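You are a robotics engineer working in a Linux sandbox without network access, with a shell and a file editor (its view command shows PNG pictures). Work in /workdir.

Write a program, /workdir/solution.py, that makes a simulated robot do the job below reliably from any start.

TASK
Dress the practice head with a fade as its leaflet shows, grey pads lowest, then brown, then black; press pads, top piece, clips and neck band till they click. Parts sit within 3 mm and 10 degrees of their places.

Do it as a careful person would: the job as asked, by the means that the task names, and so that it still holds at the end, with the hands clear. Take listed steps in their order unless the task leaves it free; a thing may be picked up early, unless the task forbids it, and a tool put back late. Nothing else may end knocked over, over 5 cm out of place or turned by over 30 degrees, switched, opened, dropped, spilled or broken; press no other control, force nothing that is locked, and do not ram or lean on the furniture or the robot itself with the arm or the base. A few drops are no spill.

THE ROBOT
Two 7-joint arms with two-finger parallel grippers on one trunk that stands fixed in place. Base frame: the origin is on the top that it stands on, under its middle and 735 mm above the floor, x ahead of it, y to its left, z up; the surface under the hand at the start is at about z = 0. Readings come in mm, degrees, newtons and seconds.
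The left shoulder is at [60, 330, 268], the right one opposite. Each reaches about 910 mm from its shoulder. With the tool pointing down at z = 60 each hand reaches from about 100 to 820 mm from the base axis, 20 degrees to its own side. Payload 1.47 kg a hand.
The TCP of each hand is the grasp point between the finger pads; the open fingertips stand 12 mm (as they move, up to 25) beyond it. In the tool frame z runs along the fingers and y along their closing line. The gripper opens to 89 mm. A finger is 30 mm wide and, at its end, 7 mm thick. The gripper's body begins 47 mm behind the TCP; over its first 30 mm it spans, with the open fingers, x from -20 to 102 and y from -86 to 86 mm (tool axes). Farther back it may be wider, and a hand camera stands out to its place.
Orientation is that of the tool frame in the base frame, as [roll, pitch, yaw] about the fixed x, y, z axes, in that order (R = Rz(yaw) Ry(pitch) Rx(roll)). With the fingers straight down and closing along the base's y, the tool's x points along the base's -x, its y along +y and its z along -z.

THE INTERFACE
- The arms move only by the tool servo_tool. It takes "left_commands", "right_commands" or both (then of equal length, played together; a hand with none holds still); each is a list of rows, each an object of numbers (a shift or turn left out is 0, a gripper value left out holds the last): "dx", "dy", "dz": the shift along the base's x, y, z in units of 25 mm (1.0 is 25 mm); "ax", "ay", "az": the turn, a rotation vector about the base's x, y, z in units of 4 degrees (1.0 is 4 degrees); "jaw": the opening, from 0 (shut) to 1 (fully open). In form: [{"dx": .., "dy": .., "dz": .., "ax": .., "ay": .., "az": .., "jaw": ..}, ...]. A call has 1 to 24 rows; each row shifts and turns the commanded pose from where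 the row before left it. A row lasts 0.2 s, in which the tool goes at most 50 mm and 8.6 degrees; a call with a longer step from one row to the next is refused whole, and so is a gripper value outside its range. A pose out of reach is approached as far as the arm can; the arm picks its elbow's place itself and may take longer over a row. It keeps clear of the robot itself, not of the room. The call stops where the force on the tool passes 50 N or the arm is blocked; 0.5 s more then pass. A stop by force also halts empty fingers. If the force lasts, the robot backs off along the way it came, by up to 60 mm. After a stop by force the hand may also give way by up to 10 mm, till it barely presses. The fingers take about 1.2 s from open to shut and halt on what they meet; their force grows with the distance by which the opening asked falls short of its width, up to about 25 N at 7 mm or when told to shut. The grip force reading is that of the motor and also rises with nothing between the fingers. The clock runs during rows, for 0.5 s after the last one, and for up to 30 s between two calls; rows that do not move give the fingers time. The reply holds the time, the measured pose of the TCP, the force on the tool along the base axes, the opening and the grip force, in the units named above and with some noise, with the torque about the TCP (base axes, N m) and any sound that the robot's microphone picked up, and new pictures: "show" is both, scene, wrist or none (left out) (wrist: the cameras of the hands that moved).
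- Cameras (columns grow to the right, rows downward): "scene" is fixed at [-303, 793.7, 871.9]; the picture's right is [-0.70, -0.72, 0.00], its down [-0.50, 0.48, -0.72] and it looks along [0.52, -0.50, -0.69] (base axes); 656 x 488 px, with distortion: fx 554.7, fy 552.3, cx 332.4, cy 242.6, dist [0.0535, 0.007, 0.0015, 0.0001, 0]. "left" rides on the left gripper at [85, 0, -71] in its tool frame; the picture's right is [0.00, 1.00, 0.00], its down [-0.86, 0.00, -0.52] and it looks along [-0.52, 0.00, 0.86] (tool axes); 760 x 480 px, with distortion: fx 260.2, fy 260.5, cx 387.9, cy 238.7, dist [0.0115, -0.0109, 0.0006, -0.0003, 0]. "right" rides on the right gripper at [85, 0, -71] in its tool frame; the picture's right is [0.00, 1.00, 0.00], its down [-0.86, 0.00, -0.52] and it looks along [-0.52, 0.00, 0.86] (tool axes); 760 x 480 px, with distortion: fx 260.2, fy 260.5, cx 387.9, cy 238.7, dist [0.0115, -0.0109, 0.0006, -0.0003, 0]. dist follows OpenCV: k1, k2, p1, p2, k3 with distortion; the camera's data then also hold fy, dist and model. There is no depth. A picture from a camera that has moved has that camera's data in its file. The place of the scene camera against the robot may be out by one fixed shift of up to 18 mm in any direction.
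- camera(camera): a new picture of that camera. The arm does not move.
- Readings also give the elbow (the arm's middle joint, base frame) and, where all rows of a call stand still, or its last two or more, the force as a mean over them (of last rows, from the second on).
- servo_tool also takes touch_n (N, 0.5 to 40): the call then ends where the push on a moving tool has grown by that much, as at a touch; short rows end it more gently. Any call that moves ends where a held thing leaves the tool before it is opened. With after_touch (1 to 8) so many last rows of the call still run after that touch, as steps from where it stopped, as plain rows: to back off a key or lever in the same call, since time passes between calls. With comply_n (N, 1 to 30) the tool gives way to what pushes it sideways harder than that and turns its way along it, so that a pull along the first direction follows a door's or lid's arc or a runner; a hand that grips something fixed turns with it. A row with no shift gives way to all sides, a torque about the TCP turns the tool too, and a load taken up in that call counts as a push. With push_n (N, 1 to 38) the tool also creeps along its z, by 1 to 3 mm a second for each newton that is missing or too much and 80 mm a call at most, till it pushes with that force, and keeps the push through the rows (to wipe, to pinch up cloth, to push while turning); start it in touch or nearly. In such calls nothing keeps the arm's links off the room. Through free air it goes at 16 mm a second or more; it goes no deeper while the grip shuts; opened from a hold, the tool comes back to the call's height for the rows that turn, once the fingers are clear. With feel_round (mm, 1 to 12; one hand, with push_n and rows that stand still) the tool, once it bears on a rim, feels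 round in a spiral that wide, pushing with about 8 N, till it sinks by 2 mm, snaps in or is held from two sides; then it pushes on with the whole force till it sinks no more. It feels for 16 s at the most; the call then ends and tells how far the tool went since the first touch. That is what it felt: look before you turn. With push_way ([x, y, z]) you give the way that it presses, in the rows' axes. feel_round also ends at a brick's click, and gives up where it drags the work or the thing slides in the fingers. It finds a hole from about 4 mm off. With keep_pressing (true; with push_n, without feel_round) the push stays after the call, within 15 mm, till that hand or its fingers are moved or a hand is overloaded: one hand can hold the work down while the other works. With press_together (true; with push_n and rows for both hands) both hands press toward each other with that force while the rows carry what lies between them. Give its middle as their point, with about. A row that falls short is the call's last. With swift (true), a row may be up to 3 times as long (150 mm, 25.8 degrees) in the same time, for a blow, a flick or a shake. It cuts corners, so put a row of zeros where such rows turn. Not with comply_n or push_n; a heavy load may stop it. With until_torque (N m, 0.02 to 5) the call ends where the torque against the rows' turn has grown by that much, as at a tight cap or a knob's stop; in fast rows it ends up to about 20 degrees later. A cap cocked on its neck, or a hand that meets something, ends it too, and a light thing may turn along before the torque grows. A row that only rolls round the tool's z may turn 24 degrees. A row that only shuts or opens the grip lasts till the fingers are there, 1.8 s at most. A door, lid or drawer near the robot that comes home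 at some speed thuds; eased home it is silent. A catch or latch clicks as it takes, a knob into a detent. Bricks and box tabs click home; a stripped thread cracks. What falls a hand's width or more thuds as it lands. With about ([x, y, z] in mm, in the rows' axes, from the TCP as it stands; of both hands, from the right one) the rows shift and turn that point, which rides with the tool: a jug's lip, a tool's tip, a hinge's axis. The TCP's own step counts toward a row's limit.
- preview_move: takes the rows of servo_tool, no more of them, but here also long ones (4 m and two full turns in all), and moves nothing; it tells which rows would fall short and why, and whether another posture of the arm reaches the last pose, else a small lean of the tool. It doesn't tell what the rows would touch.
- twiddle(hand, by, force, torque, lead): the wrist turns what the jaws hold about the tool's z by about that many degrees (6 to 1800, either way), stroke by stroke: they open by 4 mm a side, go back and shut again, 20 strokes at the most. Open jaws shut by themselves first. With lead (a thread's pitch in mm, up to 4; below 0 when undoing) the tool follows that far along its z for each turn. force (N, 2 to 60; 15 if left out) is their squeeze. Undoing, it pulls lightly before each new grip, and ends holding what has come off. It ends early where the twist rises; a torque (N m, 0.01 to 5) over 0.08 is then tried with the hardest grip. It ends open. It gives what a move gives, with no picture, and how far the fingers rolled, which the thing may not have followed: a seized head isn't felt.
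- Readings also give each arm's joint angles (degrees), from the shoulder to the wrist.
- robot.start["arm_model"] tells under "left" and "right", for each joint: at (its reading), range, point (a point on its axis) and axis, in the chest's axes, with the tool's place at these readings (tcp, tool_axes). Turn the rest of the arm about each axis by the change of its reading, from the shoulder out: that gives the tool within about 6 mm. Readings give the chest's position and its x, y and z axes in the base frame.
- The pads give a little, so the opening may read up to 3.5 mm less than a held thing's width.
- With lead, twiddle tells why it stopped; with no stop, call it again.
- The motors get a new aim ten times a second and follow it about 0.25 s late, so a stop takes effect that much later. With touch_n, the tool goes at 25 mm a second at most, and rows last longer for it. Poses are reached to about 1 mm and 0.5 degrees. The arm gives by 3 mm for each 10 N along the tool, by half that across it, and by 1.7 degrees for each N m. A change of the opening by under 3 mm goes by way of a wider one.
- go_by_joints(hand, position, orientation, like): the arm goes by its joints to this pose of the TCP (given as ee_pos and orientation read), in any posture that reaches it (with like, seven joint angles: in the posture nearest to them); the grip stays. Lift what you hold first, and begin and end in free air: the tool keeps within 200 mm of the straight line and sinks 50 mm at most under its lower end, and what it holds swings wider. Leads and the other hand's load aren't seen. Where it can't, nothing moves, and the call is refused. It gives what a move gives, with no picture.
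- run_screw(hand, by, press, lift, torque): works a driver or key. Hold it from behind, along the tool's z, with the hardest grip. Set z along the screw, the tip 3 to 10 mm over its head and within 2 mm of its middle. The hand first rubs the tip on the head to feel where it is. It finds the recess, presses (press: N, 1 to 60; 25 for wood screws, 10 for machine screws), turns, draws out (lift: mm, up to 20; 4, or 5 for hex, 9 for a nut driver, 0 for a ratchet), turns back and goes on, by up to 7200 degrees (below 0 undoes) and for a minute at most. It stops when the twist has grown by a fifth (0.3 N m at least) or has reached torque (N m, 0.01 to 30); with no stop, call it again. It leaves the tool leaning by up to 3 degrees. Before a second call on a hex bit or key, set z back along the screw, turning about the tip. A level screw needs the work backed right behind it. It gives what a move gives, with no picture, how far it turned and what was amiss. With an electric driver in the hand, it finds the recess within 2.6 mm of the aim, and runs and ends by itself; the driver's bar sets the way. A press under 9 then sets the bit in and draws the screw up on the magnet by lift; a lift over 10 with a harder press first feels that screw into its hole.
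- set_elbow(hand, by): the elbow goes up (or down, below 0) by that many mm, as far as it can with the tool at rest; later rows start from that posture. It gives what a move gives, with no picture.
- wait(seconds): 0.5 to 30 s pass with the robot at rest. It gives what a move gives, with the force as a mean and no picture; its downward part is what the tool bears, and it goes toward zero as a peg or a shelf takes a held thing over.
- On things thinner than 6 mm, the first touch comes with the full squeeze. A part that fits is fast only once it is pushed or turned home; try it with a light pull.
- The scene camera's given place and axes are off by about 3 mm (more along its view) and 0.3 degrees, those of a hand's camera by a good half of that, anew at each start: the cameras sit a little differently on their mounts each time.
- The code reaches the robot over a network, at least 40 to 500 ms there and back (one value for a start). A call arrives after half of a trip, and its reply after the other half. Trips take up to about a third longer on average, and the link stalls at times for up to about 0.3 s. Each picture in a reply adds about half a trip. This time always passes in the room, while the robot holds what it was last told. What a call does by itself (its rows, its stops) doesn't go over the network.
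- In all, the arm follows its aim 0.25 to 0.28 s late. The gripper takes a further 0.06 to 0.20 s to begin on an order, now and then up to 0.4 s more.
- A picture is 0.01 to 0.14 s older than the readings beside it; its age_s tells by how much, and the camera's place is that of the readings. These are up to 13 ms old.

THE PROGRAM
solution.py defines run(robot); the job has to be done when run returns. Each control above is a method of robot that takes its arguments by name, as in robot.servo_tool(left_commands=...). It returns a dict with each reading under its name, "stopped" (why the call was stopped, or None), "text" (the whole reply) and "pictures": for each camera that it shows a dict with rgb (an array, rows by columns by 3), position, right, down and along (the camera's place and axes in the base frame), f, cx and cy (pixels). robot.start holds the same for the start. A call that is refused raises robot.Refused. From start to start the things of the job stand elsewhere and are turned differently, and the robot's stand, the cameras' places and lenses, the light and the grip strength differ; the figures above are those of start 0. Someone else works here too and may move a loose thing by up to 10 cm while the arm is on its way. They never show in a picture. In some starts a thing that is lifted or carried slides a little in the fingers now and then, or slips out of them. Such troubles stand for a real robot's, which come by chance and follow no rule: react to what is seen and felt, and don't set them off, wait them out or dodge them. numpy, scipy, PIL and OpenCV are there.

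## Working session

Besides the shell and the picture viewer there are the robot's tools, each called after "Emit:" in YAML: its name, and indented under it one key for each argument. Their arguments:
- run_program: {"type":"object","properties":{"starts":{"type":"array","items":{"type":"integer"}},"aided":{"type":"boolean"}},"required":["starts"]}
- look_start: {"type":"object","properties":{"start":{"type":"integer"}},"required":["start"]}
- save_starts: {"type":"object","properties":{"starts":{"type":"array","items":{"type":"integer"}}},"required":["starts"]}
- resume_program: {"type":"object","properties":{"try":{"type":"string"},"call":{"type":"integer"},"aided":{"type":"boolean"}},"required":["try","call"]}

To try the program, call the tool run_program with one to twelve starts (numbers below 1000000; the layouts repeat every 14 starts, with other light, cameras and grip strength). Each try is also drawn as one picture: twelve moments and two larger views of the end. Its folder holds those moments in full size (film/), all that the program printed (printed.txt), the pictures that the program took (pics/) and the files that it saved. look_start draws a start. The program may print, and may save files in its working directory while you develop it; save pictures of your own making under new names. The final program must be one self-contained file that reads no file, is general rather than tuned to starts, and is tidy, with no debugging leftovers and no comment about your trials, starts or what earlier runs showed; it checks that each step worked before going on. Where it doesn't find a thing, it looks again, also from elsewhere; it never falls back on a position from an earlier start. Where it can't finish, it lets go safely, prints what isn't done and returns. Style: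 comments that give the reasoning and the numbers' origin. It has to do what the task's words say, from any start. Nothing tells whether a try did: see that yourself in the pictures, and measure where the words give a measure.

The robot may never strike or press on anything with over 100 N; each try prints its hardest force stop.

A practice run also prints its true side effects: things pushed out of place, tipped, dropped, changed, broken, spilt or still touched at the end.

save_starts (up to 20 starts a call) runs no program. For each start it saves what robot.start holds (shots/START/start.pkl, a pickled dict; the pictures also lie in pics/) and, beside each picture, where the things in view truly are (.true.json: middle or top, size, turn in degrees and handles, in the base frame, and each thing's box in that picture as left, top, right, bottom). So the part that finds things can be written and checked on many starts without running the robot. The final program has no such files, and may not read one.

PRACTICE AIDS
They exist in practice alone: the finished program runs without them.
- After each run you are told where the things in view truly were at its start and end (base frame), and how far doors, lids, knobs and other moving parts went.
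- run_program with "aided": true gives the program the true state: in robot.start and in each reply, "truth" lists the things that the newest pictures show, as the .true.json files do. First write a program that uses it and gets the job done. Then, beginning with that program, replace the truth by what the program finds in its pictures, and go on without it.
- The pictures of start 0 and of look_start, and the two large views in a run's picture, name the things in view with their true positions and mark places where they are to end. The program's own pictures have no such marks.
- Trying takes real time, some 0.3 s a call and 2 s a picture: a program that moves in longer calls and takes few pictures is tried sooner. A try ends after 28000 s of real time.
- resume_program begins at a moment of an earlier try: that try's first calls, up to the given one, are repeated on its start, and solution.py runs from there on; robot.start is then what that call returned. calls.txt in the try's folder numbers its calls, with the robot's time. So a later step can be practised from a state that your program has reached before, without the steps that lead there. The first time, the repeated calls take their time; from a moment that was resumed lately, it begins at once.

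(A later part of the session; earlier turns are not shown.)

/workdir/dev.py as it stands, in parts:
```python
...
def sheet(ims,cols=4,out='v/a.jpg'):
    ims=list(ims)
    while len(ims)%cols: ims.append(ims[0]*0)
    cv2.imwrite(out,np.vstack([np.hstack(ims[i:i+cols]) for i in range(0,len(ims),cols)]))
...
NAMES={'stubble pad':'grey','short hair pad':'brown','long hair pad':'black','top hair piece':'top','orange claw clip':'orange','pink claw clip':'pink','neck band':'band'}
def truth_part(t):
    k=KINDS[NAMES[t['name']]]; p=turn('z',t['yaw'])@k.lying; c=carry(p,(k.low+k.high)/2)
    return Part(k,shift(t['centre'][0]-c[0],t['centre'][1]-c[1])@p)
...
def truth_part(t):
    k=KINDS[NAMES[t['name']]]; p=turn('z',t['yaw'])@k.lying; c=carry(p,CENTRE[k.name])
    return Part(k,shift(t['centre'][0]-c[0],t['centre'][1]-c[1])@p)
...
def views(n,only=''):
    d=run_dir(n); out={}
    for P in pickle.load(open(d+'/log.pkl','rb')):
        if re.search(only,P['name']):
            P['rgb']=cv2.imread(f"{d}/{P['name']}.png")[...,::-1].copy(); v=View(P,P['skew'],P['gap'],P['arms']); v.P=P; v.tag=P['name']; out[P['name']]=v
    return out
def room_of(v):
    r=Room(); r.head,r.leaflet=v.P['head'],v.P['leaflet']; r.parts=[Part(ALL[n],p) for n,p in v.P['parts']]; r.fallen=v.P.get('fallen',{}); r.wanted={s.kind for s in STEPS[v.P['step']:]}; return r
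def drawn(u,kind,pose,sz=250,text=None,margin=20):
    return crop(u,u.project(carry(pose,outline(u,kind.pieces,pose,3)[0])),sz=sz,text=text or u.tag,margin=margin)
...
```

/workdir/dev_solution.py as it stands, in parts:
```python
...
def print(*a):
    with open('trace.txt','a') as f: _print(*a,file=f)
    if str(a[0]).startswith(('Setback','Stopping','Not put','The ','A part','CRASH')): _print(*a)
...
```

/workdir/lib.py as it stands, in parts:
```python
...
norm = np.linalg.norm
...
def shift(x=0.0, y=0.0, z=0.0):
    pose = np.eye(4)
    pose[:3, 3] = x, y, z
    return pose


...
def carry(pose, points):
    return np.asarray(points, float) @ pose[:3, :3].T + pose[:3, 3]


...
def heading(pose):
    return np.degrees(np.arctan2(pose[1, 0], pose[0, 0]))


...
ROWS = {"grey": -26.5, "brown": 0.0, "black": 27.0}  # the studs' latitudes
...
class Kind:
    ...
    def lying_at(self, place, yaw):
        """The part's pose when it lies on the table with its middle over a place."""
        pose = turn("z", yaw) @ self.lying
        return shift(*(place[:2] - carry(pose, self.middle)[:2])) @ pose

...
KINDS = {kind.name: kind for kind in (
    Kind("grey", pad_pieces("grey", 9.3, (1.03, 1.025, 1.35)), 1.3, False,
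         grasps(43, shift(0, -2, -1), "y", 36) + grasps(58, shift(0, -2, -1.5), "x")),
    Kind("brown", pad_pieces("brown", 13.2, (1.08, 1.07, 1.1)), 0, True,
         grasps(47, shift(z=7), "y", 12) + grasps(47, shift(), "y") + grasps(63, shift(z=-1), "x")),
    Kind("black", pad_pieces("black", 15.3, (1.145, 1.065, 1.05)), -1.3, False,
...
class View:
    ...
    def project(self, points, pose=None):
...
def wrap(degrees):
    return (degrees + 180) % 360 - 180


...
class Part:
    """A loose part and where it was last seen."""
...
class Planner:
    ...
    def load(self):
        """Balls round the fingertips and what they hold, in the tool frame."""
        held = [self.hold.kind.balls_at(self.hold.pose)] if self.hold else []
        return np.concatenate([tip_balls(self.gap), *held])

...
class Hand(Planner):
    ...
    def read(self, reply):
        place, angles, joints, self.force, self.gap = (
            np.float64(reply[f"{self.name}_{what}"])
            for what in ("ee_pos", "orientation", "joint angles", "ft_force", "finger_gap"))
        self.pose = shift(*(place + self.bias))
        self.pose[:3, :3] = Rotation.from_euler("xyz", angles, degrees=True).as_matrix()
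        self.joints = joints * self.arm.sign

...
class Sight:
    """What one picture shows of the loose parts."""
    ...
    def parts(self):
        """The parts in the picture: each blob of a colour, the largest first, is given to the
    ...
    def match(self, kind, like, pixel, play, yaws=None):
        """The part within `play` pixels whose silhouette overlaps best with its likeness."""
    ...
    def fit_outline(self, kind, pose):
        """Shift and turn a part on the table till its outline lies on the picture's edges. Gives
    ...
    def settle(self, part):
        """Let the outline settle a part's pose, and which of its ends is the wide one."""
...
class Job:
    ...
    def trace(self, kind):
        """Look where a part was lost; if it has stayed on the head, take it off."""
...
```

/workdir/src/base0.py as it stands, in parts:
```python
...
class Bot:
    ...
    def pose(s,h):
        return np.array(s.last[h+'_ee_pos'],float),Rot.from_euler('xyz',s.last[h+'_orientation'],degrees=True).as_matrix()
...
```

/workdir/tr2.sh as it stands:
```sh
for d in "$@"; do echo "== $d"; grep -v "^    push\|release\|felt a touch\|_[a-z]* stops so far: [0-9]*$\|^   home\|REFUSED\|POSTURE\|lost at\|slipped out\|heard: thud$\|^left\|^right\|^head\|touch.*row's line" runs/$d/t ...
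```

View /workdir/runs/031_start59/film.png

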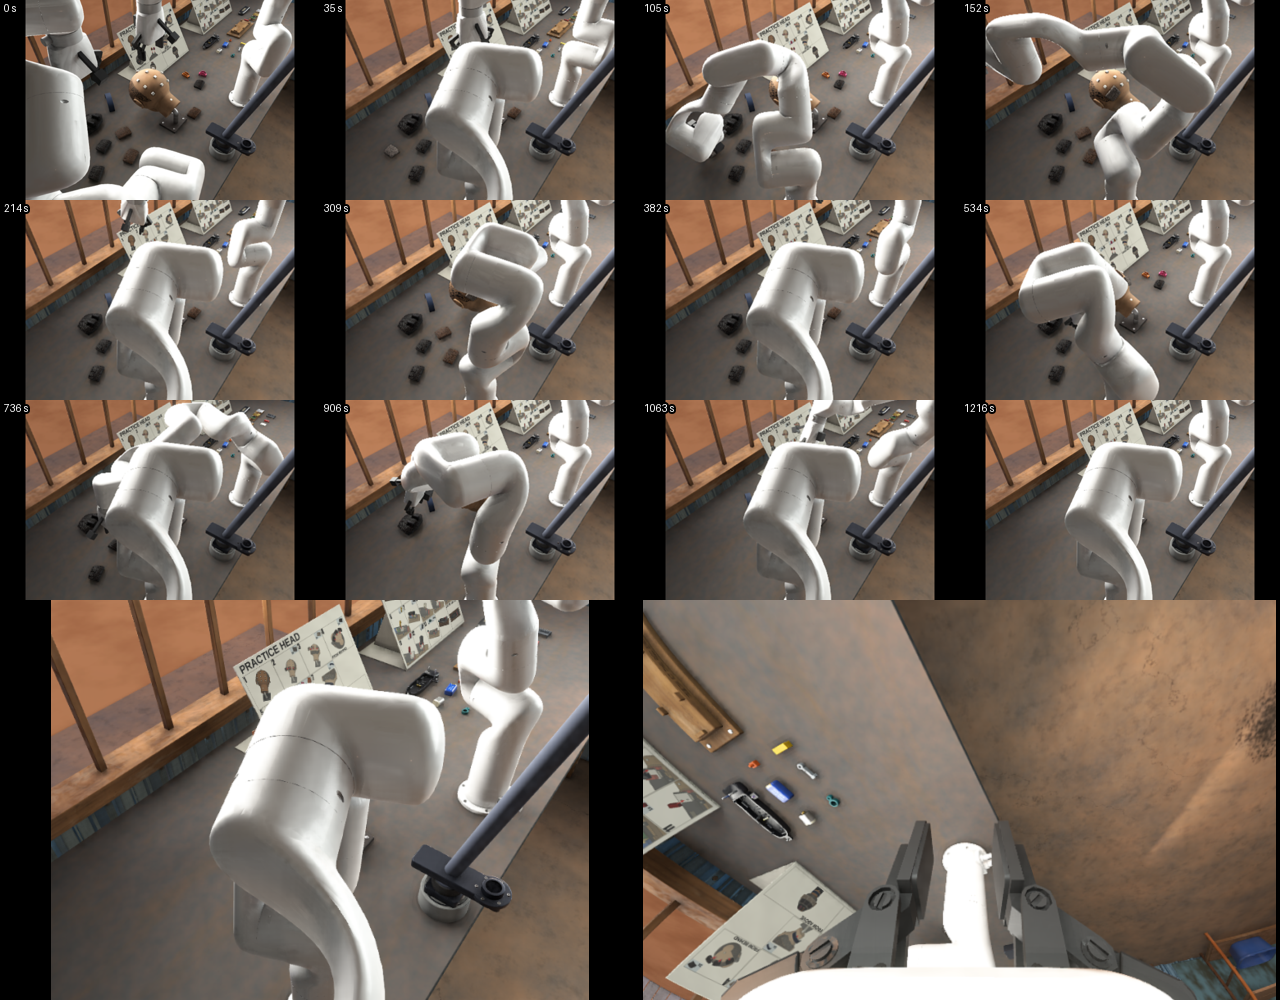

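```bash
cd /workdir; sh tr2.sh 031_start61 | head -24; sh tr2.sh 031_start63 | grep -v "^ haul" | head -48; sh tr2.sh 031_start63 | grep -v "^ haul" | tail -32;
```

```text
== 031_start61
 seen grey [466.9 173.8 7.6] -77 ov 0.86 fit 0.82 lead 0.18 moved 1 0 026_measure
grey right direct w 43 lean 0 merit -15 [466.9 173.8 7.6] #26
 haul (-13, -9, 11)
 seen grey [ 119.6 -113.5 7.6] 107 ov 0.91 fit 0.83 lead 0.24 moved 2 0 058_measure
grey left direct w 43 lean 0 merit -31 [ 119.6 -113.5 7.6] #58
 haul (-30, -22, 15)
grey left RELAY w 43 lean 42 merit -105 [608.7 -18.2 7.6] #77
!the grey pad didn't show clearly where it was expected.
 seen grey [ 158.7 -283.5 7.6] -157 ov 0.93 fit 0.70 lead 0.07 moved 4 165 104_measure
!the grey pad didn't show clearly where it was expected.
 seen grey [ 162.2 -286. 7.6] 30 ov 0.81 fit 0.42 lead 0.08 moved 2 173 109_measure
!the grey pad didn't show clearly where it was expected.
 seen grey [ 158.7 -283.7 7.6] -157 ov 0.92 fit 0.68 lead 0.10 moved 2 173 116_measure
grey left RELAY w 43 lean -18 merit -45 [ 158.7 -283.7 7.6] #116
 aside -20.0
 haul (-10, -1, 16)
 seen grey [496.2 139.2 7.6] -1 ov 0.90 fit 0.83 lead 0.24 moved 4 1 139_measure
grey right direct w 43 lean 36 merit -97 [496.2 139.2 7.6] #139
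 haul (-60, -50, 15)
 seen brown [281.2 67.7 9.9] 158 ov 0.91 fit 0.59 lead 1.00 moved 1 0 168_measure
brown right direct w 47 lean 0 merit -10 [281.2 67.7 9.9] #168
 haul (-9, -4, 7)
 seen brown [ 329.8 -542.7 9.9] 126 ov 0.86 fit 0.57 lead 1.00 moved 1 0 196_measure
== 031_start63
 seen grey [274. 85.3 7.6] -130 ov 0.88 fit 0.88 lead 0.27 moved 2 1 027_measure
grey right direct w 43 lean 0 merit -13 [274. 85.3 7.6] #27
 slid [-0.1 0.2 -1.3 -2.9 -0.3 0.2] 0.52 0.08 48 038_carry_to
 # 39 servo_tool heard: thud | stopped in row 3 (right hand): the held thing left the tool; the commanded pose is now the measured
 stray False 043_trace
 seen grey [591.4 31.2 7.6] -8 ov 0.88 fit 0.69 lead 0.06 moved 3 0 049_measure
!the grey pad didn't show clearly where it was expected.
 seen grey [591.4 30.9 7.6] -7 ov 0.83 fit 0.88 lead 0.26 moved 0 1 052_measure
grey right direct w 43 lean 0 merit -19 [591.4 30.9 7.6] #52
 seen grey [ 411.9 -437.9 7.6] 71 ov 0.87 fit 0.83 lead 0.24 moved 3 0 083_measure
grey right direct w 43 lean 24 merit -35 [ 411.9 -437.9 7.6] #83
 seen grey [350.6 -40.2 7.6] 58 ov 0.80 fit 0.41 lead 0.06 moved 5 83 107_measure
!the grey pad didn't show clearly where it was expected.
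 seen grey [347. -37.1 7.6] -138 ov 0.81 fit 0.44 lead 0.03 moved 1 163 110_measure
!the grey pad didn't show clearly where it was expected.
 seen grey [353.7 -36.1 7.6] 143 ov 0.80 fit 0.57 lead 0.03 moved 5 79 113_measure
!the grey pad didn't show clearly where it was expected.
grey right direct w 43 lean -36 merit -118 [353.7 -36.1 7.6] #113
 SHOVE grey [353.7 -36.1 7.6]
 top 11.722915000830064 height 1.7229150008300635
 shoved topple [-80.2 -13.9 1.8] [-81.1 -14.3 0. ] None
 seen grey [293.8 -5.2 7.6] 141 ov 0.89 fit 0.86 lead 0.27 moved 42 2 134_measure
grey right direct w 43 lean -36 merit -107 [293.8 -5.2 7.6] #134
 # 142 servo_tool stopped in row 6 (right hand): the held thing left the tool; the commanded pose is now the measured one
 seen grey [223. 12.1 7.6] 108 ov 0.86 fit 0.90 lead 0.26 moved 1 0 158_measure
grey right direct w 43 lean -24 merit -129 [223. 12.1 7.6] #158
!the grey pad has slid too far in the fingers.
 aside -14.0
 seen grey [240.4 60.7 7.6] 45 ov 0.90 fit 0.87 lead 0.25 moved 1 0 177_measure
grey right direct w 43 lean -36 merit -93 [240.4 60.7 7.6] #177
 seen brown [99.5 15.7 9.9] -1 ov 0.90 fit 0.68 lead 1.00 moved 0 0 205_measure
brown right direct w 47 lean -12 merit -34 [99.5 15.7 9.9] #205
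 seen brown [ 206.1 -315.6 9.9] 30 ov 0.85 fit 0.61 lead 1.00 moved 1 0 235_measure
brown left direct w 47 lean -12 merit -51 [ 206.1 -315.6 9.9] #235
 seen brown [ 564.1 -174.1 9.9] 27 ov 0.88 fit 0.72 lead 1.00 moved 1 0 269_measure
brown right RELAY w 63 lean -12 merit -29 [ 564.1 -174.1 9.9] #269
 aside -15.0
 seen brown [219.9 40.3 9.9] 90 ov 0.86 fit 0.67 lead 1.00 moved 0 0 293_measure
brown right direct w 47 lean 0 merit -39 [219.9 40.3 9.9] #293
 slid [ 0. -0. -2.1 3.3 -0.2 -0. ] 0.37 -0.04 54 308_carry_to
 seen black [376.6 74. 10.3] -104 ov 0.85 fit 0.46 lead 0.13 moved 2 2 326_measure
black left direct w 48.5 lean 0 merit -11 [376.6 74. 10.3] #326
 seen black [238.8 224.8 10.3] -107 ov 0.86 fit 0.55 lead 0.09 moved 1 0 354_measure
black right direct w 48.5 lean 0 merit -20 [238.8 224.8 10.3] #354
 seen black [ 220.8 -416.4 10.3] -113 ov 0.85 fit 0.65 lead 0.16 moved 1 0 382_measure
black right direct w 48.5 lean 0 merit -52 [ 220.8 -416.4 10.3] #382
 seen top [481.5 -38.9 23.6] -93 ov 0.91 fit 0.69 lead 0.26 moved 1 1 409_measure
 seen brown [219.9 40.3 9.9] 90 ov 0.86 fit 0.67 lead 1.00 moved 0 0 293_measure
brown right direct w 47 lean 0 merit -39 [219.9 40.3 9.9] #293
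 slid [ 0. -0. -2.1 3.3 -0.2 -0. ] 0.37 -0.04 54 308_carry_to
 seen black [376.6 74. 10.3] -104 ov 0.85 fit 0.46 lead 0.13 moved 2 2 326_measure
black left direct w 48.5 lean 0 merit -11 [376.6 74. 10.3] #326
 seen black [238.8 224.8 10.3] -107 ov 0.86 fit 0.55 lead 0.09 moved 1 0 354_measure
black right direct w 48.5 lean 0 merit -20 [238.8 224.8 10.3] #354
 seen black [ 220.8 -416.4 10.3] -113 ov 0.85 fit 0.65 lead 0.16 moved 1 0 382_measure
black right direct w 48.5 lean 0 merit -52 [ 220.8 -416.4 10.3] #382
 seen top [481.5 -38.9 23.6] -93 ov 0.91 fit 0.69 lead 0.26 moved 1 1 409_measure
top right RELAY w 50 lean -36 merit -26 [481.5 -38.9 23.6] #409
 aside -17.0
 seen top [560.1 21.1 23.6] -179 ov 0.87 fit 0.64 lead 0.26 moved 1 1 427_measure
top right direct w 50 lean 12 merit -20 [560.1 21.1 23.6] #427
 seen orange [ 217.6 -497.8 14.3] 139 ov 0.73 fit 0.92 lead 1.00 moved 0 1 449_measure
orange right direct w 17 lean -36 merit -46 [ 217.6 -497.8 14.3] #449
 seen pink [ 318.4 -495.3 14.3] 92 ov 0.82 fit 0.89 lead 1.00 moved 1 0 479_measure
pink right direct w 17 lean 12 merit -19 [ 318.4 -495.3 14.3] #479
 seen band [ 362.4 -352.9 28.3] 173 ov 0.83 fit 0.84 lead 1.00 moved 1 0 503_measure
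band right direct w 26 lean 0 merit -42 [ 362.4 -352.9 28.3] #503
 # 513 servo_tool stopped in row 6 (right hand): the held thing left the tool; the commanded pose is now the measured one
 seen band [ 362.3 -364.6 28.3] -5 ov 0.85 fit 0.88 lead 1.00 moved 0 0 521_measure
band right direct w 26 lean -12 merit -43 [ 362.3 -364.6 28.3] #521
 # 530 servo_tool stopped in row 5 (right hand): the held thing left the tool; the commanded pose is now the measured one
 seen band/side [ 377.2 -339.3 12.6] 136 ov 0.78 fit 0.81 lead 0.76 moved 1 1 538_measure
band/side right RELAY w 7 lean 0 merit -1 [ 377.2 -339.3 12.6] #538
 meeting -12 26
 aside -21.0
 # 573 servo_tool stopped in row 8 (left hand): the held thing left the tool; the commanded pose is now the measured one
 seen band [553.1 19.5 28.3] -0 ov 0.95 fit 0.93 lead 1.00 moved 1 0 580_measure
band left direct w 26 lean -12 merit -31 [553.1 19.5 28.3] #580
The head is dressed.
```

```bash
cd /workdir && cat > t_a.py <<'E'
from dev import *
ims=[]
for run,rx in (('31.61','(104|109|116)_measure'),('31.63','(049|107|110|113)_measure')):
  for v in views(run,rx).values():
    s=Sight(v,room_of(v))
    p=min([p for p in s.parts() if p.kind.name=='grey'],key=lambda p:norm(p.place-v.place))
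    ims.append(drawn(v,p.kind,p.pose,sz=320,margin=30)); print(v.place,p.place,v.P['hand'])
V=list(views('31.59','carry_to').values()); v=V[-1]; ims.append(cv2.resize(v.rgb[:400,180:580,::-1].astype(np.uint8),(320,320)))
sheet(ims)
E
python3 t_a.py; cat prog/35_fit.py; sed -n 1,110p prog/30_camera.py
```

```text
[ 302.27 -271.98  148.89] [ 158.69 -283.51    7.57] left
[ 201.49 -147.71  148.29] [ 162.23 -286.04    7.57] left
[ 305.42 -276.81  148.8 ] [ 158.69 -283.67    7.57] left
[559.47 -38.81 191.88] [591.43  31.24   7.57] right
[236.44  55.39 146.55] [350.64 -40.19   7.57] right
[259.65  72.03 146.34] [346.98 -37.13   7.57] right
[242.8   61.5  146.74] [353.71 -36.08   7.57] right


# ---------------------------------------------------------------------------- fitting outlines

def outline(view, pieces, pose, spacing=2.0):
    """Points along the silhouette of a shape that stands at a pose, in the shape's own frame,
    with the outward normals there in the picture."""
    flat = view.project(carry(pose, pieces))
    origin, far = flat.min((0, 1)) - 3, flat.max((0, 1)) + 3
    zoom = min(4.0, 1500 / (far - origin).max())
    mask = np.zeros(np.ceil((far - origin) * zoom).astype(int)[::-1], np.uint8)
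    edges = []
    for index, corners in enumerate(flat):
        hull = cv2.convexHull(corners.astype(np.float32), returnPoints=False).ravel()
        cv2.fillConvexPoly(mask, np.round((corners[hull] - origin) * zoom).astype(np.int32), 1)
        edges.append(np.c_[np.full(len(hull), index), hull, np.roll(hull, -1)])
    piece, a, b = np.concatenate(edges).T
    way = flat[piece, b] - flat[piece, a]
    ends = np.cumsum(norm(way, axis=1))
    marks = np.arange(spacing / 2, ends[-1], spacing)
    edge = np.searchsorted(ends, marks)
    piece, a, b, way = piece[edge], a[edge], b[edge], way[edge]
    length = norm(way, axis=1, keepdims=True)
    share = 1 - (ends[edge] - marks)[:, None] / length
    normals = way[:, ::-1] * [1, -1] / length
    # A piece's edge belongs to the silhouette where no other piece lies just outside it.
    beyond = np.round((flat[piece, a] + share * way - origin) * zoom + 1.8 * normals).astype(int)
    free = mask[beyond[:, 1], beyond[:, 0]] == 0
    points = pieces[piece, a] * (1 - share) + pieces[piece, b] * share
    return points[free], normals[free]


def profiles(image, pixels, normals, reach):
    """The picture along each normal, from inside to outside, in quarter pixels."""
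    steps = np.arange(-reach, reach + 0.01, 0.25)
    return steps, sample(image, pixels[:, None] + normals[:, None] * steps[:, None], np.nan)


def steepest_fall(image, pixels, normals, reach, least):
    """Where along each normal the picture falls most; NaN if by under `least` per pixel."""
    steps, values = profiles(image, pixels, normals, reach)
    fall = -4 * gaussian_filter1d(values, 2, axis=1, order=1, mode="nearest")
    at = np.nan_to_num(fall).argmax(1)
    return np.where((fall.max(1) > least) & (abs(steps[at]) < reach - 0.6), steps[at], np.nan)


def outermost_edge(slope, pixels, normals, reach):
    """Where along each normal the outermost sharp edge lies. Hair is full of edges and the table
    has none; a shadow's border is told apart by being as steep 2 px farther out."""
    steps, values = profiles(slope, pixels, normals, reach + 1.5)
    values = gaussian_filter1d(values, 1.5, axis=1, mode="nearest")
    here = values[:, 1:-8]
    jump = here - values[:, 9:]
    peak = ((here >= values[:, :-9]) & (here > values[:, 2:-7])
            & (jump > np.maximum(0.03, 0.3 * jump.max(1, keepdims=True))))
    return np.where(peak.any(1), np.where(peak, steps[1:-8], -np.inf).max(1), np.nan)


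class Edges:
    """Points of a shape, each with the edge in a picture that it should fall on."""

    def __init__(self, view, pose, points, normals, find):
        pixels = view.project(carry(pose, points))
        offsets = find(pixels, normals) if len(points) else np.zeros(0)
        found = np.isfinite(offsets)
        self.view, self.sought = view, len(points)
        self.points, self.normals = points[found], normals[found]
        self.pixels = (pixels + normals * offsets[:, None])[found]

    def misses(self, pose, camera=None):
        """How many pixels the points lie outside their edges, with the shape at this pose."""
        pixels = self.view.project(carry(pose, self.points), camera)
        return ((pixels - self.pixels) * self.normals).sum(1)


def adjust(misses, values, spread, softness):
    """Robust Gauss-Newton steps. `spread` is how far each value is expected to be from zero;
    misses of more than `softness` pixels count less and less."""
    spread = np.maximum(spread, 1e-4)
    for _ in range(3):
        now = misses(values)
        slopes = np.array([misses(values + step) - now for step in 0.01 * np.eye(len(values))])
        slopes /= 0.01
        weighed = slopes / (softness ** 2 + now ** 2)
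        values = values - np.linalg.solve(weighed @ slopes.T + np.diag(spread ** -2.0),
                                          weighed @ now + values / spread ** 2)
    return values


# ------------------------------------------------------------------------------------ pictures

# A hand camera in its tool frame, from the robot's data; columns: right, down, along, place.
MOUNT = np.array([[0, -0.856, -0.517, 85], [1, 0, 0, 0], [0, -0.517, 0.856, -71], [0, 0, 0, 1.0]])


class View:
    """A picture with its camera; `skew` is how the camera truly sits against its given place."""

    def __init__(self, picture, skew=np.eye(4), gap=None, arms=None):
        self.rgb = np.asarray(picture["rgb"], np.float32)
        self.focal = np.array([picture["f"], picture.get("fy", picture["f"])])
        self.middle = np.array([picture["cx"], picture["cy"]])
        self.dist = np.array(picture.get("dist", np.zeros(5)), float)
        self.given = shift(*picture["position"])
        axes = np.column_stack([picture["right"], picture["down"], picture["along"]])
        self.given[:3, :3] = Rotation.from_matrix(axes).as_matrix()
        self.pose = self.given @ skew
        self.tool = self.given @ inverse(MOUNT)
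        self.gap, self.arms = gap, arms  # the fingers' opening, and balls round the arms

    @property
    def place(self):
        return self.pose[:3, 3]

    def tones(self):
        """Log lightness, warmth (red over blue) and rose (both over green): a change of the light
        only adds a constant to each."""
        mix = np.float32([[1 / 3, 1, 0.5], [1 / 3, 0, -1], [1 / 3, -1, 0.5]])
        return np.log(self.rgb + 12) @ mix

    def slope(self):
        """How fast the tones change at each pixel."""
        tones = blur(self.tones, 0.5) * np.float32([1, 0.7, 1])
        return norm(np.gradient(tones, axis=(0, 1)), axis=(0, 3))

    def detail(self):
        """The lightness without its shading and without most of the camera's grain."""
        return blur(self.tones[..., 0], 0.6) - blur(self.tones[..., 0], 1.6)

    def project(self, points, pose=None):
        local = carry(inverse(self.pose if pose is None else pose), points)
        # Points behind the camera or far off its axis are kept outside the picture: the
        # distortion polynomial would fold them back into it.
        xy = local[..., :2] / np.maximum(local[..., 2:], 1e-3)
        xy = xy / np.maximum(1, norm(xy, axis=-1, keepdims=True) / 2.0)
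        x, y = xy[..., 0], xy[..., 1]
        k1, k2, p1, p2, k3 = self.dist
        rr = x * x + y * y
        radial = 1 + rr * (k1 + rr * (k2 + rr * k3))
        bent = np.stack([x * radial + 2 * p1 * x * y + p2 * (rr + 2 * x * x),
                         y * radial + 2 * p2 * x * y + p1 * (rr + 2 * y * y)], -1)
        return bent * self.focal + self.middle

    def rays(self, pixels):
        """The unit directions in which these pixels look."""
        flat = (np.asarray(pixels, float).reshape(-1, 1, 2) - self.middle) / self.focal
        flat = cv2.undistortPoints(flat, np.eye(3), self.dist)[:, 0]
        ways = np.c_[flat, np.ones(len(flat))] @ self.pose[:3, :3].T
        return ways / norm(ways, axis=1, keepdims=True)

    def at_height(self, pixel, height):
        way = self.rays(pixel)[0]
        return self.place + way * (height - self.place[2]) / way[2]

    def shadow(self, pieces, grow=0):
        """The mask of the pixels that these convex pieces cover."""
        mask = np.zeros(self.rgb.shape[:2], np.uint8)
        for piece in pieces:
            if carry(inverse(self.pose), piece)[:, 2].max() > 0:
                hull = cv2.convexHull(np.round(self.project(piece)).astype(np.int32))
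                cv2.fillConvexPoly(mask, hull, 1)
        return cv2.dilate(mask, disc(grow)) if grow else mask

    def own_hand(self, grow=3):
        """The pixels that the camera's own gripper covers."""
        pieces = [] if self.gap is None else carry(self.tool, gripper_pieces(self.gap))
        return self.shadow(pieces, grow)


def disc(radius):
    return cv2.getStructuringElement(cv2.MORPH_ELLIPSE, (2 * radius + 1,) * 2)


def blur(image, sigma):
    return cv2.GaussianBlur(image, (0, 0), sigma)


def sample(image, pixels, outside=0):
    pixels = np.asarray(pixels, np.float32)
    return cv2.remap(image, pixels[..., 0], pixels[..., 1], cv2.INTER_LINEAR,
                     borderValue=(outside,) * 3)


class Grid:
    """A map of a level rectangle: rows run along the base's x, columns along its y."""

    def __init__(self, low, high, step):
        self.low, self.step = np.array(low, float), step
        self.xy = np.stack(np.meshgrid(np.arange(low[0], high[0], step),
                                       np.arange(low[1], high[1], step), indexing="ij"), -1)
        self.shape = self.xy.shape[:2]

    def at(self, height):
        return np.dstack([self.xy, np.full(self.shape, float(height))])
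```

View /workdir/v/a.jpg

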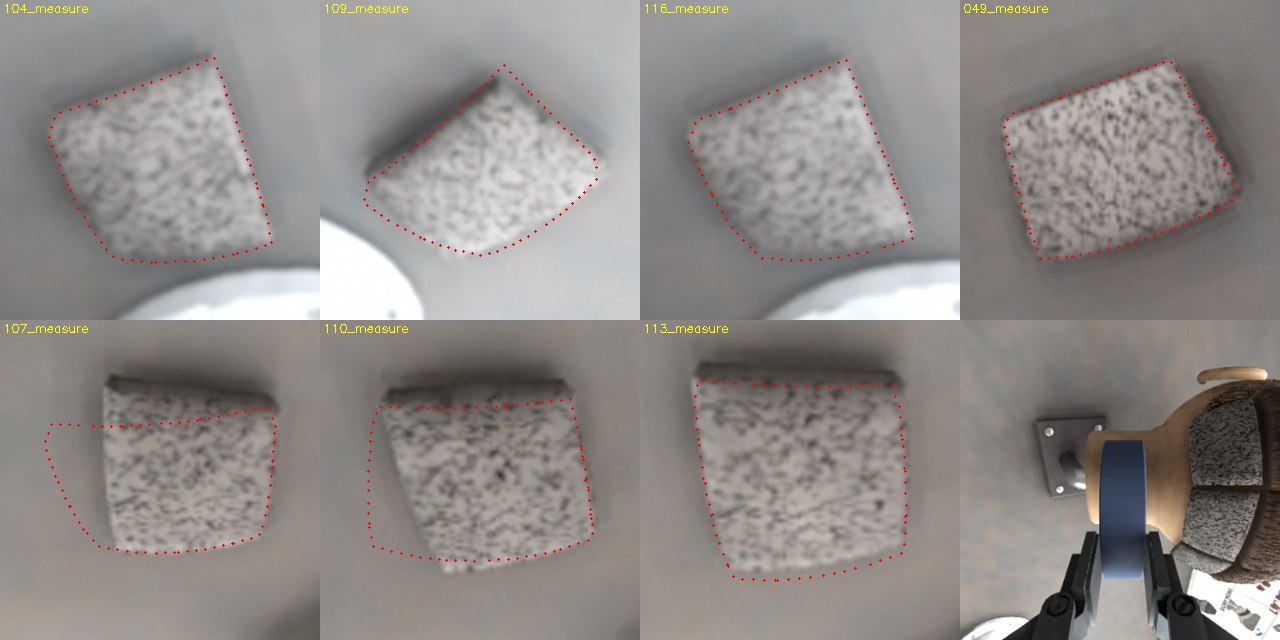

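```bash
cd /workdir && cat > t_a.py <<'E'
from dev import *
import copy
ims=[];i2=[];i3=[]
for run,rx in (('31.61','(104|109)_measure'),('31.63','(049|107|110|113)_measure')):
  for v in views(run,rx).values():
    s=Sight(v,room_of(v))
    p=min([p for p in s.parts() if p.kind.name=='grey'],key=lambda p:norm(p.place-v.place))
    hair=sum(s.likeness[r] for r in ROWS); m=s.match(p.kind,hair,v.project(p.place),12); q=m.pose; m=s.settle(m); print(v.tag,m.place,round(heading(m.pose)),round(m.overlap,2),round(m.fit,2),round(m.lead,2))
    u=copy.copy(v); u.rgb=255*np.dstack([s.likeness[r] for r in ('brown','grey','black')]); ims.append(drawn(u,p.kind,q,sz=215,margin=30))
    u=copy.copy(v); u.rgb=np.dstack([v.slope*1500]*3); i2.append(drawn(u,p.kind,m.pose,sz=215,margin=30)); i3.append(drawn(v,p.kind,m.pose,sz=215,margin=30))
sheet(ims+i2+i3,6)
E
python3 t_a.py
```

```text
104_measure [ 158.73 -283.49    7.57] -157 0.93 0.7 0.08
109_measure [ 159.9  -284.01    7.57] -158 0.91 0.55 0.14
049_measure [591.39  31.26   7.57] -7 0.81 0.69 0.07
107_measure [350.24 -33.51   7.57] 141 0.81 0.72 0.18
110_measure [350.13 -33.18   7.57] 141 0.83 0.71 0.12
113_measure [350.52 -33.54   7.57] 141 0.81 0.69 0.13
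```

View /workdir/v/a.jpg

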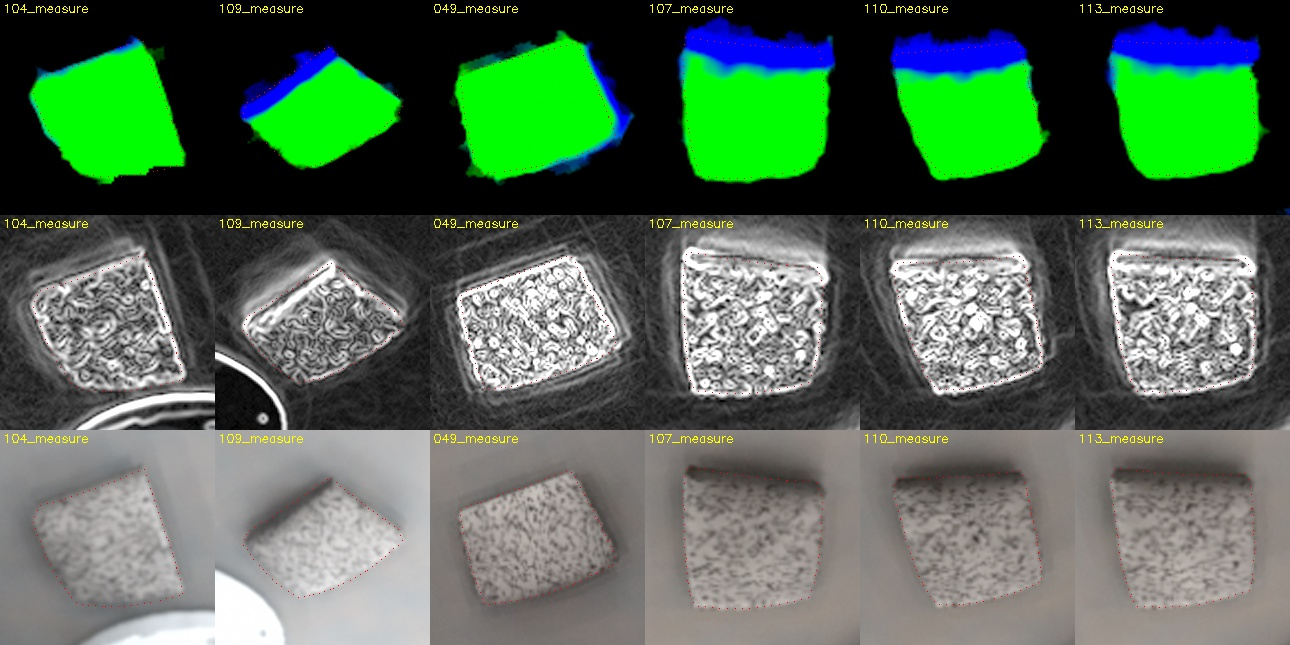

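```bash
cd /workdir && cat > t_lead.py <<'E'
from dev import *
import sys,os
out=[]; S=((0,0),(4,0),(-4,0),(0,3),(0,-3))
EX={'31.61':[(159.5,-283.3,-157)],'31.63':[(350.2,-33.3,141),(591.4,31,-7)]}
for d in sorted(glob.glob('runs/02[6-9]*')+glob.glob('runs/030*')+glob.glob('runs/031_start6[13]'))[int(sys.argv[1])::2]:
    run='%d.%s'%(int(d[5:8]),d.split('start')[1]); tr=open(d+'/trace.txt').read()
    L={m[3]:(m[1],np.array(m[2].split(),float)) for m in re.finditer(r'seen (grey|black|top) \[(.*?)\].* (\d+_measure)',tr)}
    for v in views(run,'|'.join(L)).values():
        n,pl=L[v.tag]
        if run in EX: T=[Part(KINDS['grey'],KINDS['grey'].lying_at(np.array(e[:2]),e[2])) for e in EX[run]]
        else: T=[truth_part(t) for t in v.P['truth'] if NAMES.get(t['name'])==n and t.get('tilt',0)<10]
        T=[t for t in T if norm(t.place-pl)<15]
        if not T: continue
        t=T[0]; r=room_of(v); s=Sight(v,r); k=t.kind; m=s.match(k,s.likeness[k.colour]*s.open,v.project(t.place),30); res={}; t0=time.time()
        m2=s.match(k,sum(s.likeness[r] for r in ROWS),v.project(m.place),12)
        for i,mm in enumerate((m,m2)):
          for end in (0,180):
            p0=k.lying_at(mm.place,heading(mm.pose)+end)
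            for o in S:
                p,f=s.fit_outline(k,shift(*p0[:2,:2]@o)@p0); res[i,end,o]=(f,*(carry(p,k.middle)-t.place)[:2]@t.pose[:2,:2],wrap(heading(p)-heading(t.pose)))
        out.append((run,v.tag,n,res,m.overlap))
pickle.dump(out,open('lead%s.pkl'%sys.argv[1],'wb'))
E
cat > t_lead2.py <<'E'
import pickle,numpy as np
np.set_printoptions(precision=2,suppress=True,linewidth=220)
O=pickle.load(open('lead0.pkl','rb'))+pickle.load(open('lead1.pkl','rb')); print(len(O))
S=[(0,0),(4,0),(-4,0),(0,3),(0,-3)]
for n in ('grey','black','top'):
  for ns in ((5,0),(0,1),(0,5),(1,1),(1,5),(3,3),(5,5)):
    A=[]; tags=[]
    for run,tag,k,res,ov in O:
        if k!=n or ov<.6: continue
        F=[res[i,e,o] for i in (0,1) for o in S[:ns[i]] for e in (0,180)]; b=max(F); r=max(f for f in F if abs((f[3]-b[3]+180)%360-180)>45)
        A.append(((b[0]-r[0])*(1 if abs(b[3])<45 else -1),b[0],abs(b[1]),abs(b[2]),abs((b[3]+90)%180-90))); tags.append((run,tag))
    A=np.array(A); o=A[:,0].argsort(); ok=A[:,0]>.05; print(n,ns,len(A),A[o[:9],0],'fit',np.sort(A[ok,1])[:3],'e',np.sort(np.hypot(A[ok,2],A[ok,3]))[-3:],A[ok,4].max().round(1),'rms',np.sqrt((A[ok,2:]**2).mean(0)))
  print([tags[i] for i in o[:6]])
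E
(python3 t_lead.py 0 & python3 t_lead.py 1; wait); python3 t_lead2.py
```

```text
420
grey (5, 0) 202 [-0.1  -0.09 -0.07 -0.04 -0.03 -0.02 -0.02 -0.01 -0.  ] fit [0.53 0.58 0.6 ] e [ 8.72 10.17 10.82] 2.9 rms [1.38 1.33 0.57]
grey (0, 1) 202 [-0.23 -0.19 -0.18 -0.15 -0.14 -0.13 -0.13 -0.11 -0.11] fit [0.45 0.53 0.55] e [2.19 2.19 2.85] 2.7 rms [0.78 0.74 0.57]
grey (0, 5) 202 [-0.13 -0.13 -0.13 -0.09 -0.08 -0.06 -0.06 -0.05 -0.05] fit [0.55 0.59 0.6 ] e [2.19 2.27 2.9 ] 1.7 rms [0.8  0.74 0.49]
grey (1, 1) 202 [-0.17 -0.1  -0.1  -0.1  -0.09 -0.09 -0.09 -0.02 -0.  ] fit [0.53 0.55 0.57] e [10.21 12.38 12.49] 2.7 rms [1.27 1.4  0.55]
grey (1, 5) 202 [-0.14 -0.1  -0.1  -0.09 -0.08 -0.06 -0.06 -0.03 -0.  ] fit [0.55 0.57 0.59] e [10.21 12.38 12.49] 1.7 rms [1.27 1.4  0.5 ]
grey (3, 3) 202 [-0.1  -0.09 -0.07 -0.06 -0.05 -0.05 -0.04 -0.01 -0.  ] fit [0.55 0.56 0.58] e [12.38 12.49 13.33] 2.9 rms [1.34 1.69 0.6 ]
grey (5, 5) 202 [-0.1  -0.09 -0.07 -0.05 -0.04 -0.03 -0.02 -0.01  0.03] fit [0.55 0.58 0.61] e [ 8.72 10.17 10.82] 2.9 rms [1.35 1.26 0.55]
[('26.25', '142_measure'), ('26.25', '102_measure'), ('26.25', '047_measure'), ('26.25', '056_measure'), ('26.25', '086_measure'), ('26.25', '200_measure')]
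black (5, 0) 173 [0.03 0.04 0.04 0.05 0.06 0.06 0.07 0.07 0.07] fit [0.38 0.4  0.42] e [2.86 3.09 3.1 ] 8.0 rms [0.62 1.03 1.54]
black (0, 1) 173 [-0.03 -0.02  0.03  0.04  0.04  0.06  0.06  0.07  0.08] fit [0.36 0.37 0.39] e [2.48 2.91 4.19] 6.5 rms [0.64 1.03 1.47]
black (0, 5) 173 [-0.01  0.04  0.04  0.04  0.04  0.05  0.05  0.06  0.06] fit [0.38 0.39 0.42] e [2.39 2.48 2.85] 4.1 rms [0.61 0.99 1.19]
black (1, 1) 173 [-0.02  0.03  0.04  0.05  0.05  0.06  0.08  0.08  0.08] fit [0.36 0.37 0.42] e [2.48 2.91 4.26] 8.0 rms [0.63 1.04 1.58]
black (1, 5) 173 [0.04 0.04 0.04 0.04 0.05 0.05 0.06 0.06 0.07] fit [0.38 0.42 0.42] e [2.39 2.48 2.85] 3.9 rms [0.61 1.   1.25]
black (3, 3) 173 [0.03 0.03 0.03 0.03 0.04 0.05 0.05 0.06 0.06] fit [0.38 0.42 0.42] e [2.39 2.48 4.25] 6.7 rms [0.62 1.01 1.41]
black (5, 5) 173 [0.04 0.04 0.04 0.05 0.05 0.06 0.06 0.07 0.07] fit [0.38 0.42 0.42] e [2.39 2.48 2.86] 3.9 rms [0.61 1.   1.28]
[('29.6', '282_measure'), ('28.41', '264_measure'), ('26.23', '271_measure'), ('30.55', '494_measure'), ('30.55', '279_measure'), ('29.3', '553_measure')]
top (5, 0) 45 [0.1  0.14 0.14 0.14 0.15 0.15 0.15 0.16 0.16] fit [0.45 0.48 0.5 ] e [2.36 2.38 2.69] 2.6 rms [0.76 1.33 0.85]
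top (0, 1) 45 [0.1  0.14 0.14 0.15 0.15 0.15 0.16 0.17 0.17] fit [0.45 0.47 0.49] e [2.38 2.5  2.7 ] 2.0 rms [0.74 1.35 0.77]
top (0, 5) 45 [0.1  0.14 0.14 0.15 0.15 0.15 0.16 0.16 0.16] fit [0.45 0.47 0.49] e [2.36 2.38 2.69] 2.2 rms [0.74 1.33 0.8 ]
top (1, 1) 45 [0.1  0.14 0.14 0.15 0.15 0.15 0.16 0.17 0.17] fit [0.45 0.48 0.5 ] e [2.38 2.5  2.7 ] 2.2 rms [0.75 1.35 0.77]
top (1, 5) 45 [0.1  0.14 0.14 0.15 0.15 0.15 0.16 0.16 0.17] fit [0.45 0.48 0.5 ] e [2.36 2.38 2.69] 2.2 rms [0.75 1.33 0.79]
top (3, 3) 45 [0.1  0.13 0.14 0.14 0.15 0.15 0.16 0.16 0.16] fit [0.45 0.48 0.5 ] e [2.38 2.5  2.69] 2.3 rms [0.75 1.34 0.77]
top (5, 5) 45 [0.1  0.14 0.14 0.14 0.15 0.15 0.15 0.16 0.16] fit [0.45 0.48 0.5 ] e [2.36 2.38 2.69] 2.2 rms [0.75 1.33 0.77]
[('30.51', '352_measure'), ('30.55', '535_measure'), ('29.7', '510_measure'), ('30.43', '313_measure'), ('28.37', '377_measure'), ('30.42', '357_measure')]
```

```bash
cd /workdir && sed "s/if k!=n or/if run=='26.25' or k!=n or/; s/for n in ('grey','black','top')/for n in ('grey',)/" t_lead2.py > /tmp/l2.py && python3 /tmp/l2.py; cat > t_a.py <<'E'
from dev import *
ims=[]
for run,rx in (('26.25','(047|056|086|102|142|200)_measure'),):
  for v in views(run,rx).values():
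    s=Sight(v,room_of(v))
    p=min([p for p in s.parts() if p.kind.name=='grey'],key=lambda p:norm(p.place-v.place))
    ims.append(drawn(v,p.kind,p.pose,sz=215,margin=60)); print(p.place,round(p.fit,2),[(t['centre'],t.get('tilt'),t['yaw']) for t in v.P['truth'] if norm(t['centre']-p.place)<40])
sheet(ims,6)
E
python3 t_a.py
```

```text
420
grey (5, 0) 185 [-0.    0.    0.01  0.04  0.06  0.08  0.08  0.1   0.1 ] fit [0.53 0.61 0.61] e [2.64 2.9  7.7 ] 2.9 rms [0.79 0.92 0.56]
grey (0, 1) 185 [-0.23 -0.19 -0.15 -0.14 -0.13 -0.13 -0.11 -0.11 -0.09] fit [0.45 0.53 0.55] e [2.19 2.19 2.85] 2.7 rms [0.78 0.74 0.57]
grey (0, 5) 185 [-0.13 -0.13 -0.13 -0.06 -0.05 -0.05 -0.05 -0.05 -0.04] fit [0.55 0.59 0.6 ] e [2.19 2.27 2.9 ] 1.7 rms [0.8  0.74 0.49]
grey (1, 1) 185 [0.05 0.07 0.11 0.12 0.12 0.14 0.14 0.14 0.15] fit [0.53 0.55 0.58] e [2.19 2.85 7.6 ] 2.7 rms [0.78 0.91 0.54]
grey (1, 5) 185 [0.07 0.07 0.08 0.1  0.11 0.12 0.12 0.12 0.13] fit [0.55 0.59 0.61] e [2.27 2.9  7.6 ] 1.7 rms [0.79 0.91 0.48]
grey (3, 3) 185 [0.03 0.05 0.05 0.07 0.09 0.1  0.11 0.11 0.12] fit [0.55 0.6  0.61] e [2.64 2.9  7.7 ] 2.9 rms [0.79 0.92 0.59]
grey (5, 5) 185 [0.07 0.07 0.08 0.09 0.1  0.11 0.11 0.13 0.13] fit [0.55 0.61 0.61] e [2.64 2.9  7.7 ] 2.9 rms [0.78 0.92 0.54]
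[('31.61', '104_measure'), ('28.39', '049_measure'), ('31.63', '049_measure'), ('30.49', '079_measure'), ('31.61', '116_measure'), ('28.35', '051_measure')]
[219.67  13.86   7.57] 0.57 [([214.0, 16.0, 27.0], 3, 74.0), ([218.0, 9.0, 11.0], 2, -104.0)]
[211.29  20.52   7.57] 0.49 [([214.0, 16.0, 27.0], 3, 74.0), ([218.0, 9.0, 11.0], 2, -104.0)]
[212.46  12.49   7.57] 0.6 [([212.0, 18.0, 26.0], 4, 74.0), ([213.0, 13.0, 11.0], 2, -105.0)]
[212.72  13.6    7.57] 0.57 [([212.0, 18.0, 26.0], 4, 74.0), ([213.0, 13.0, 11.0], 2, -105.0)]
[212.57  16.48   7.57] 0.57 [([214.0, 21.0, 26.0], 4, 73.0), ([213.0, 15.0, 11.0], 2, -105.0)]
[215.86  27.29   7.57] 0.48 [([214.0, 21.0, 26.0], 4, 73.0), ([213.0, 15.0, 11.0], 2, -105.0)]
```

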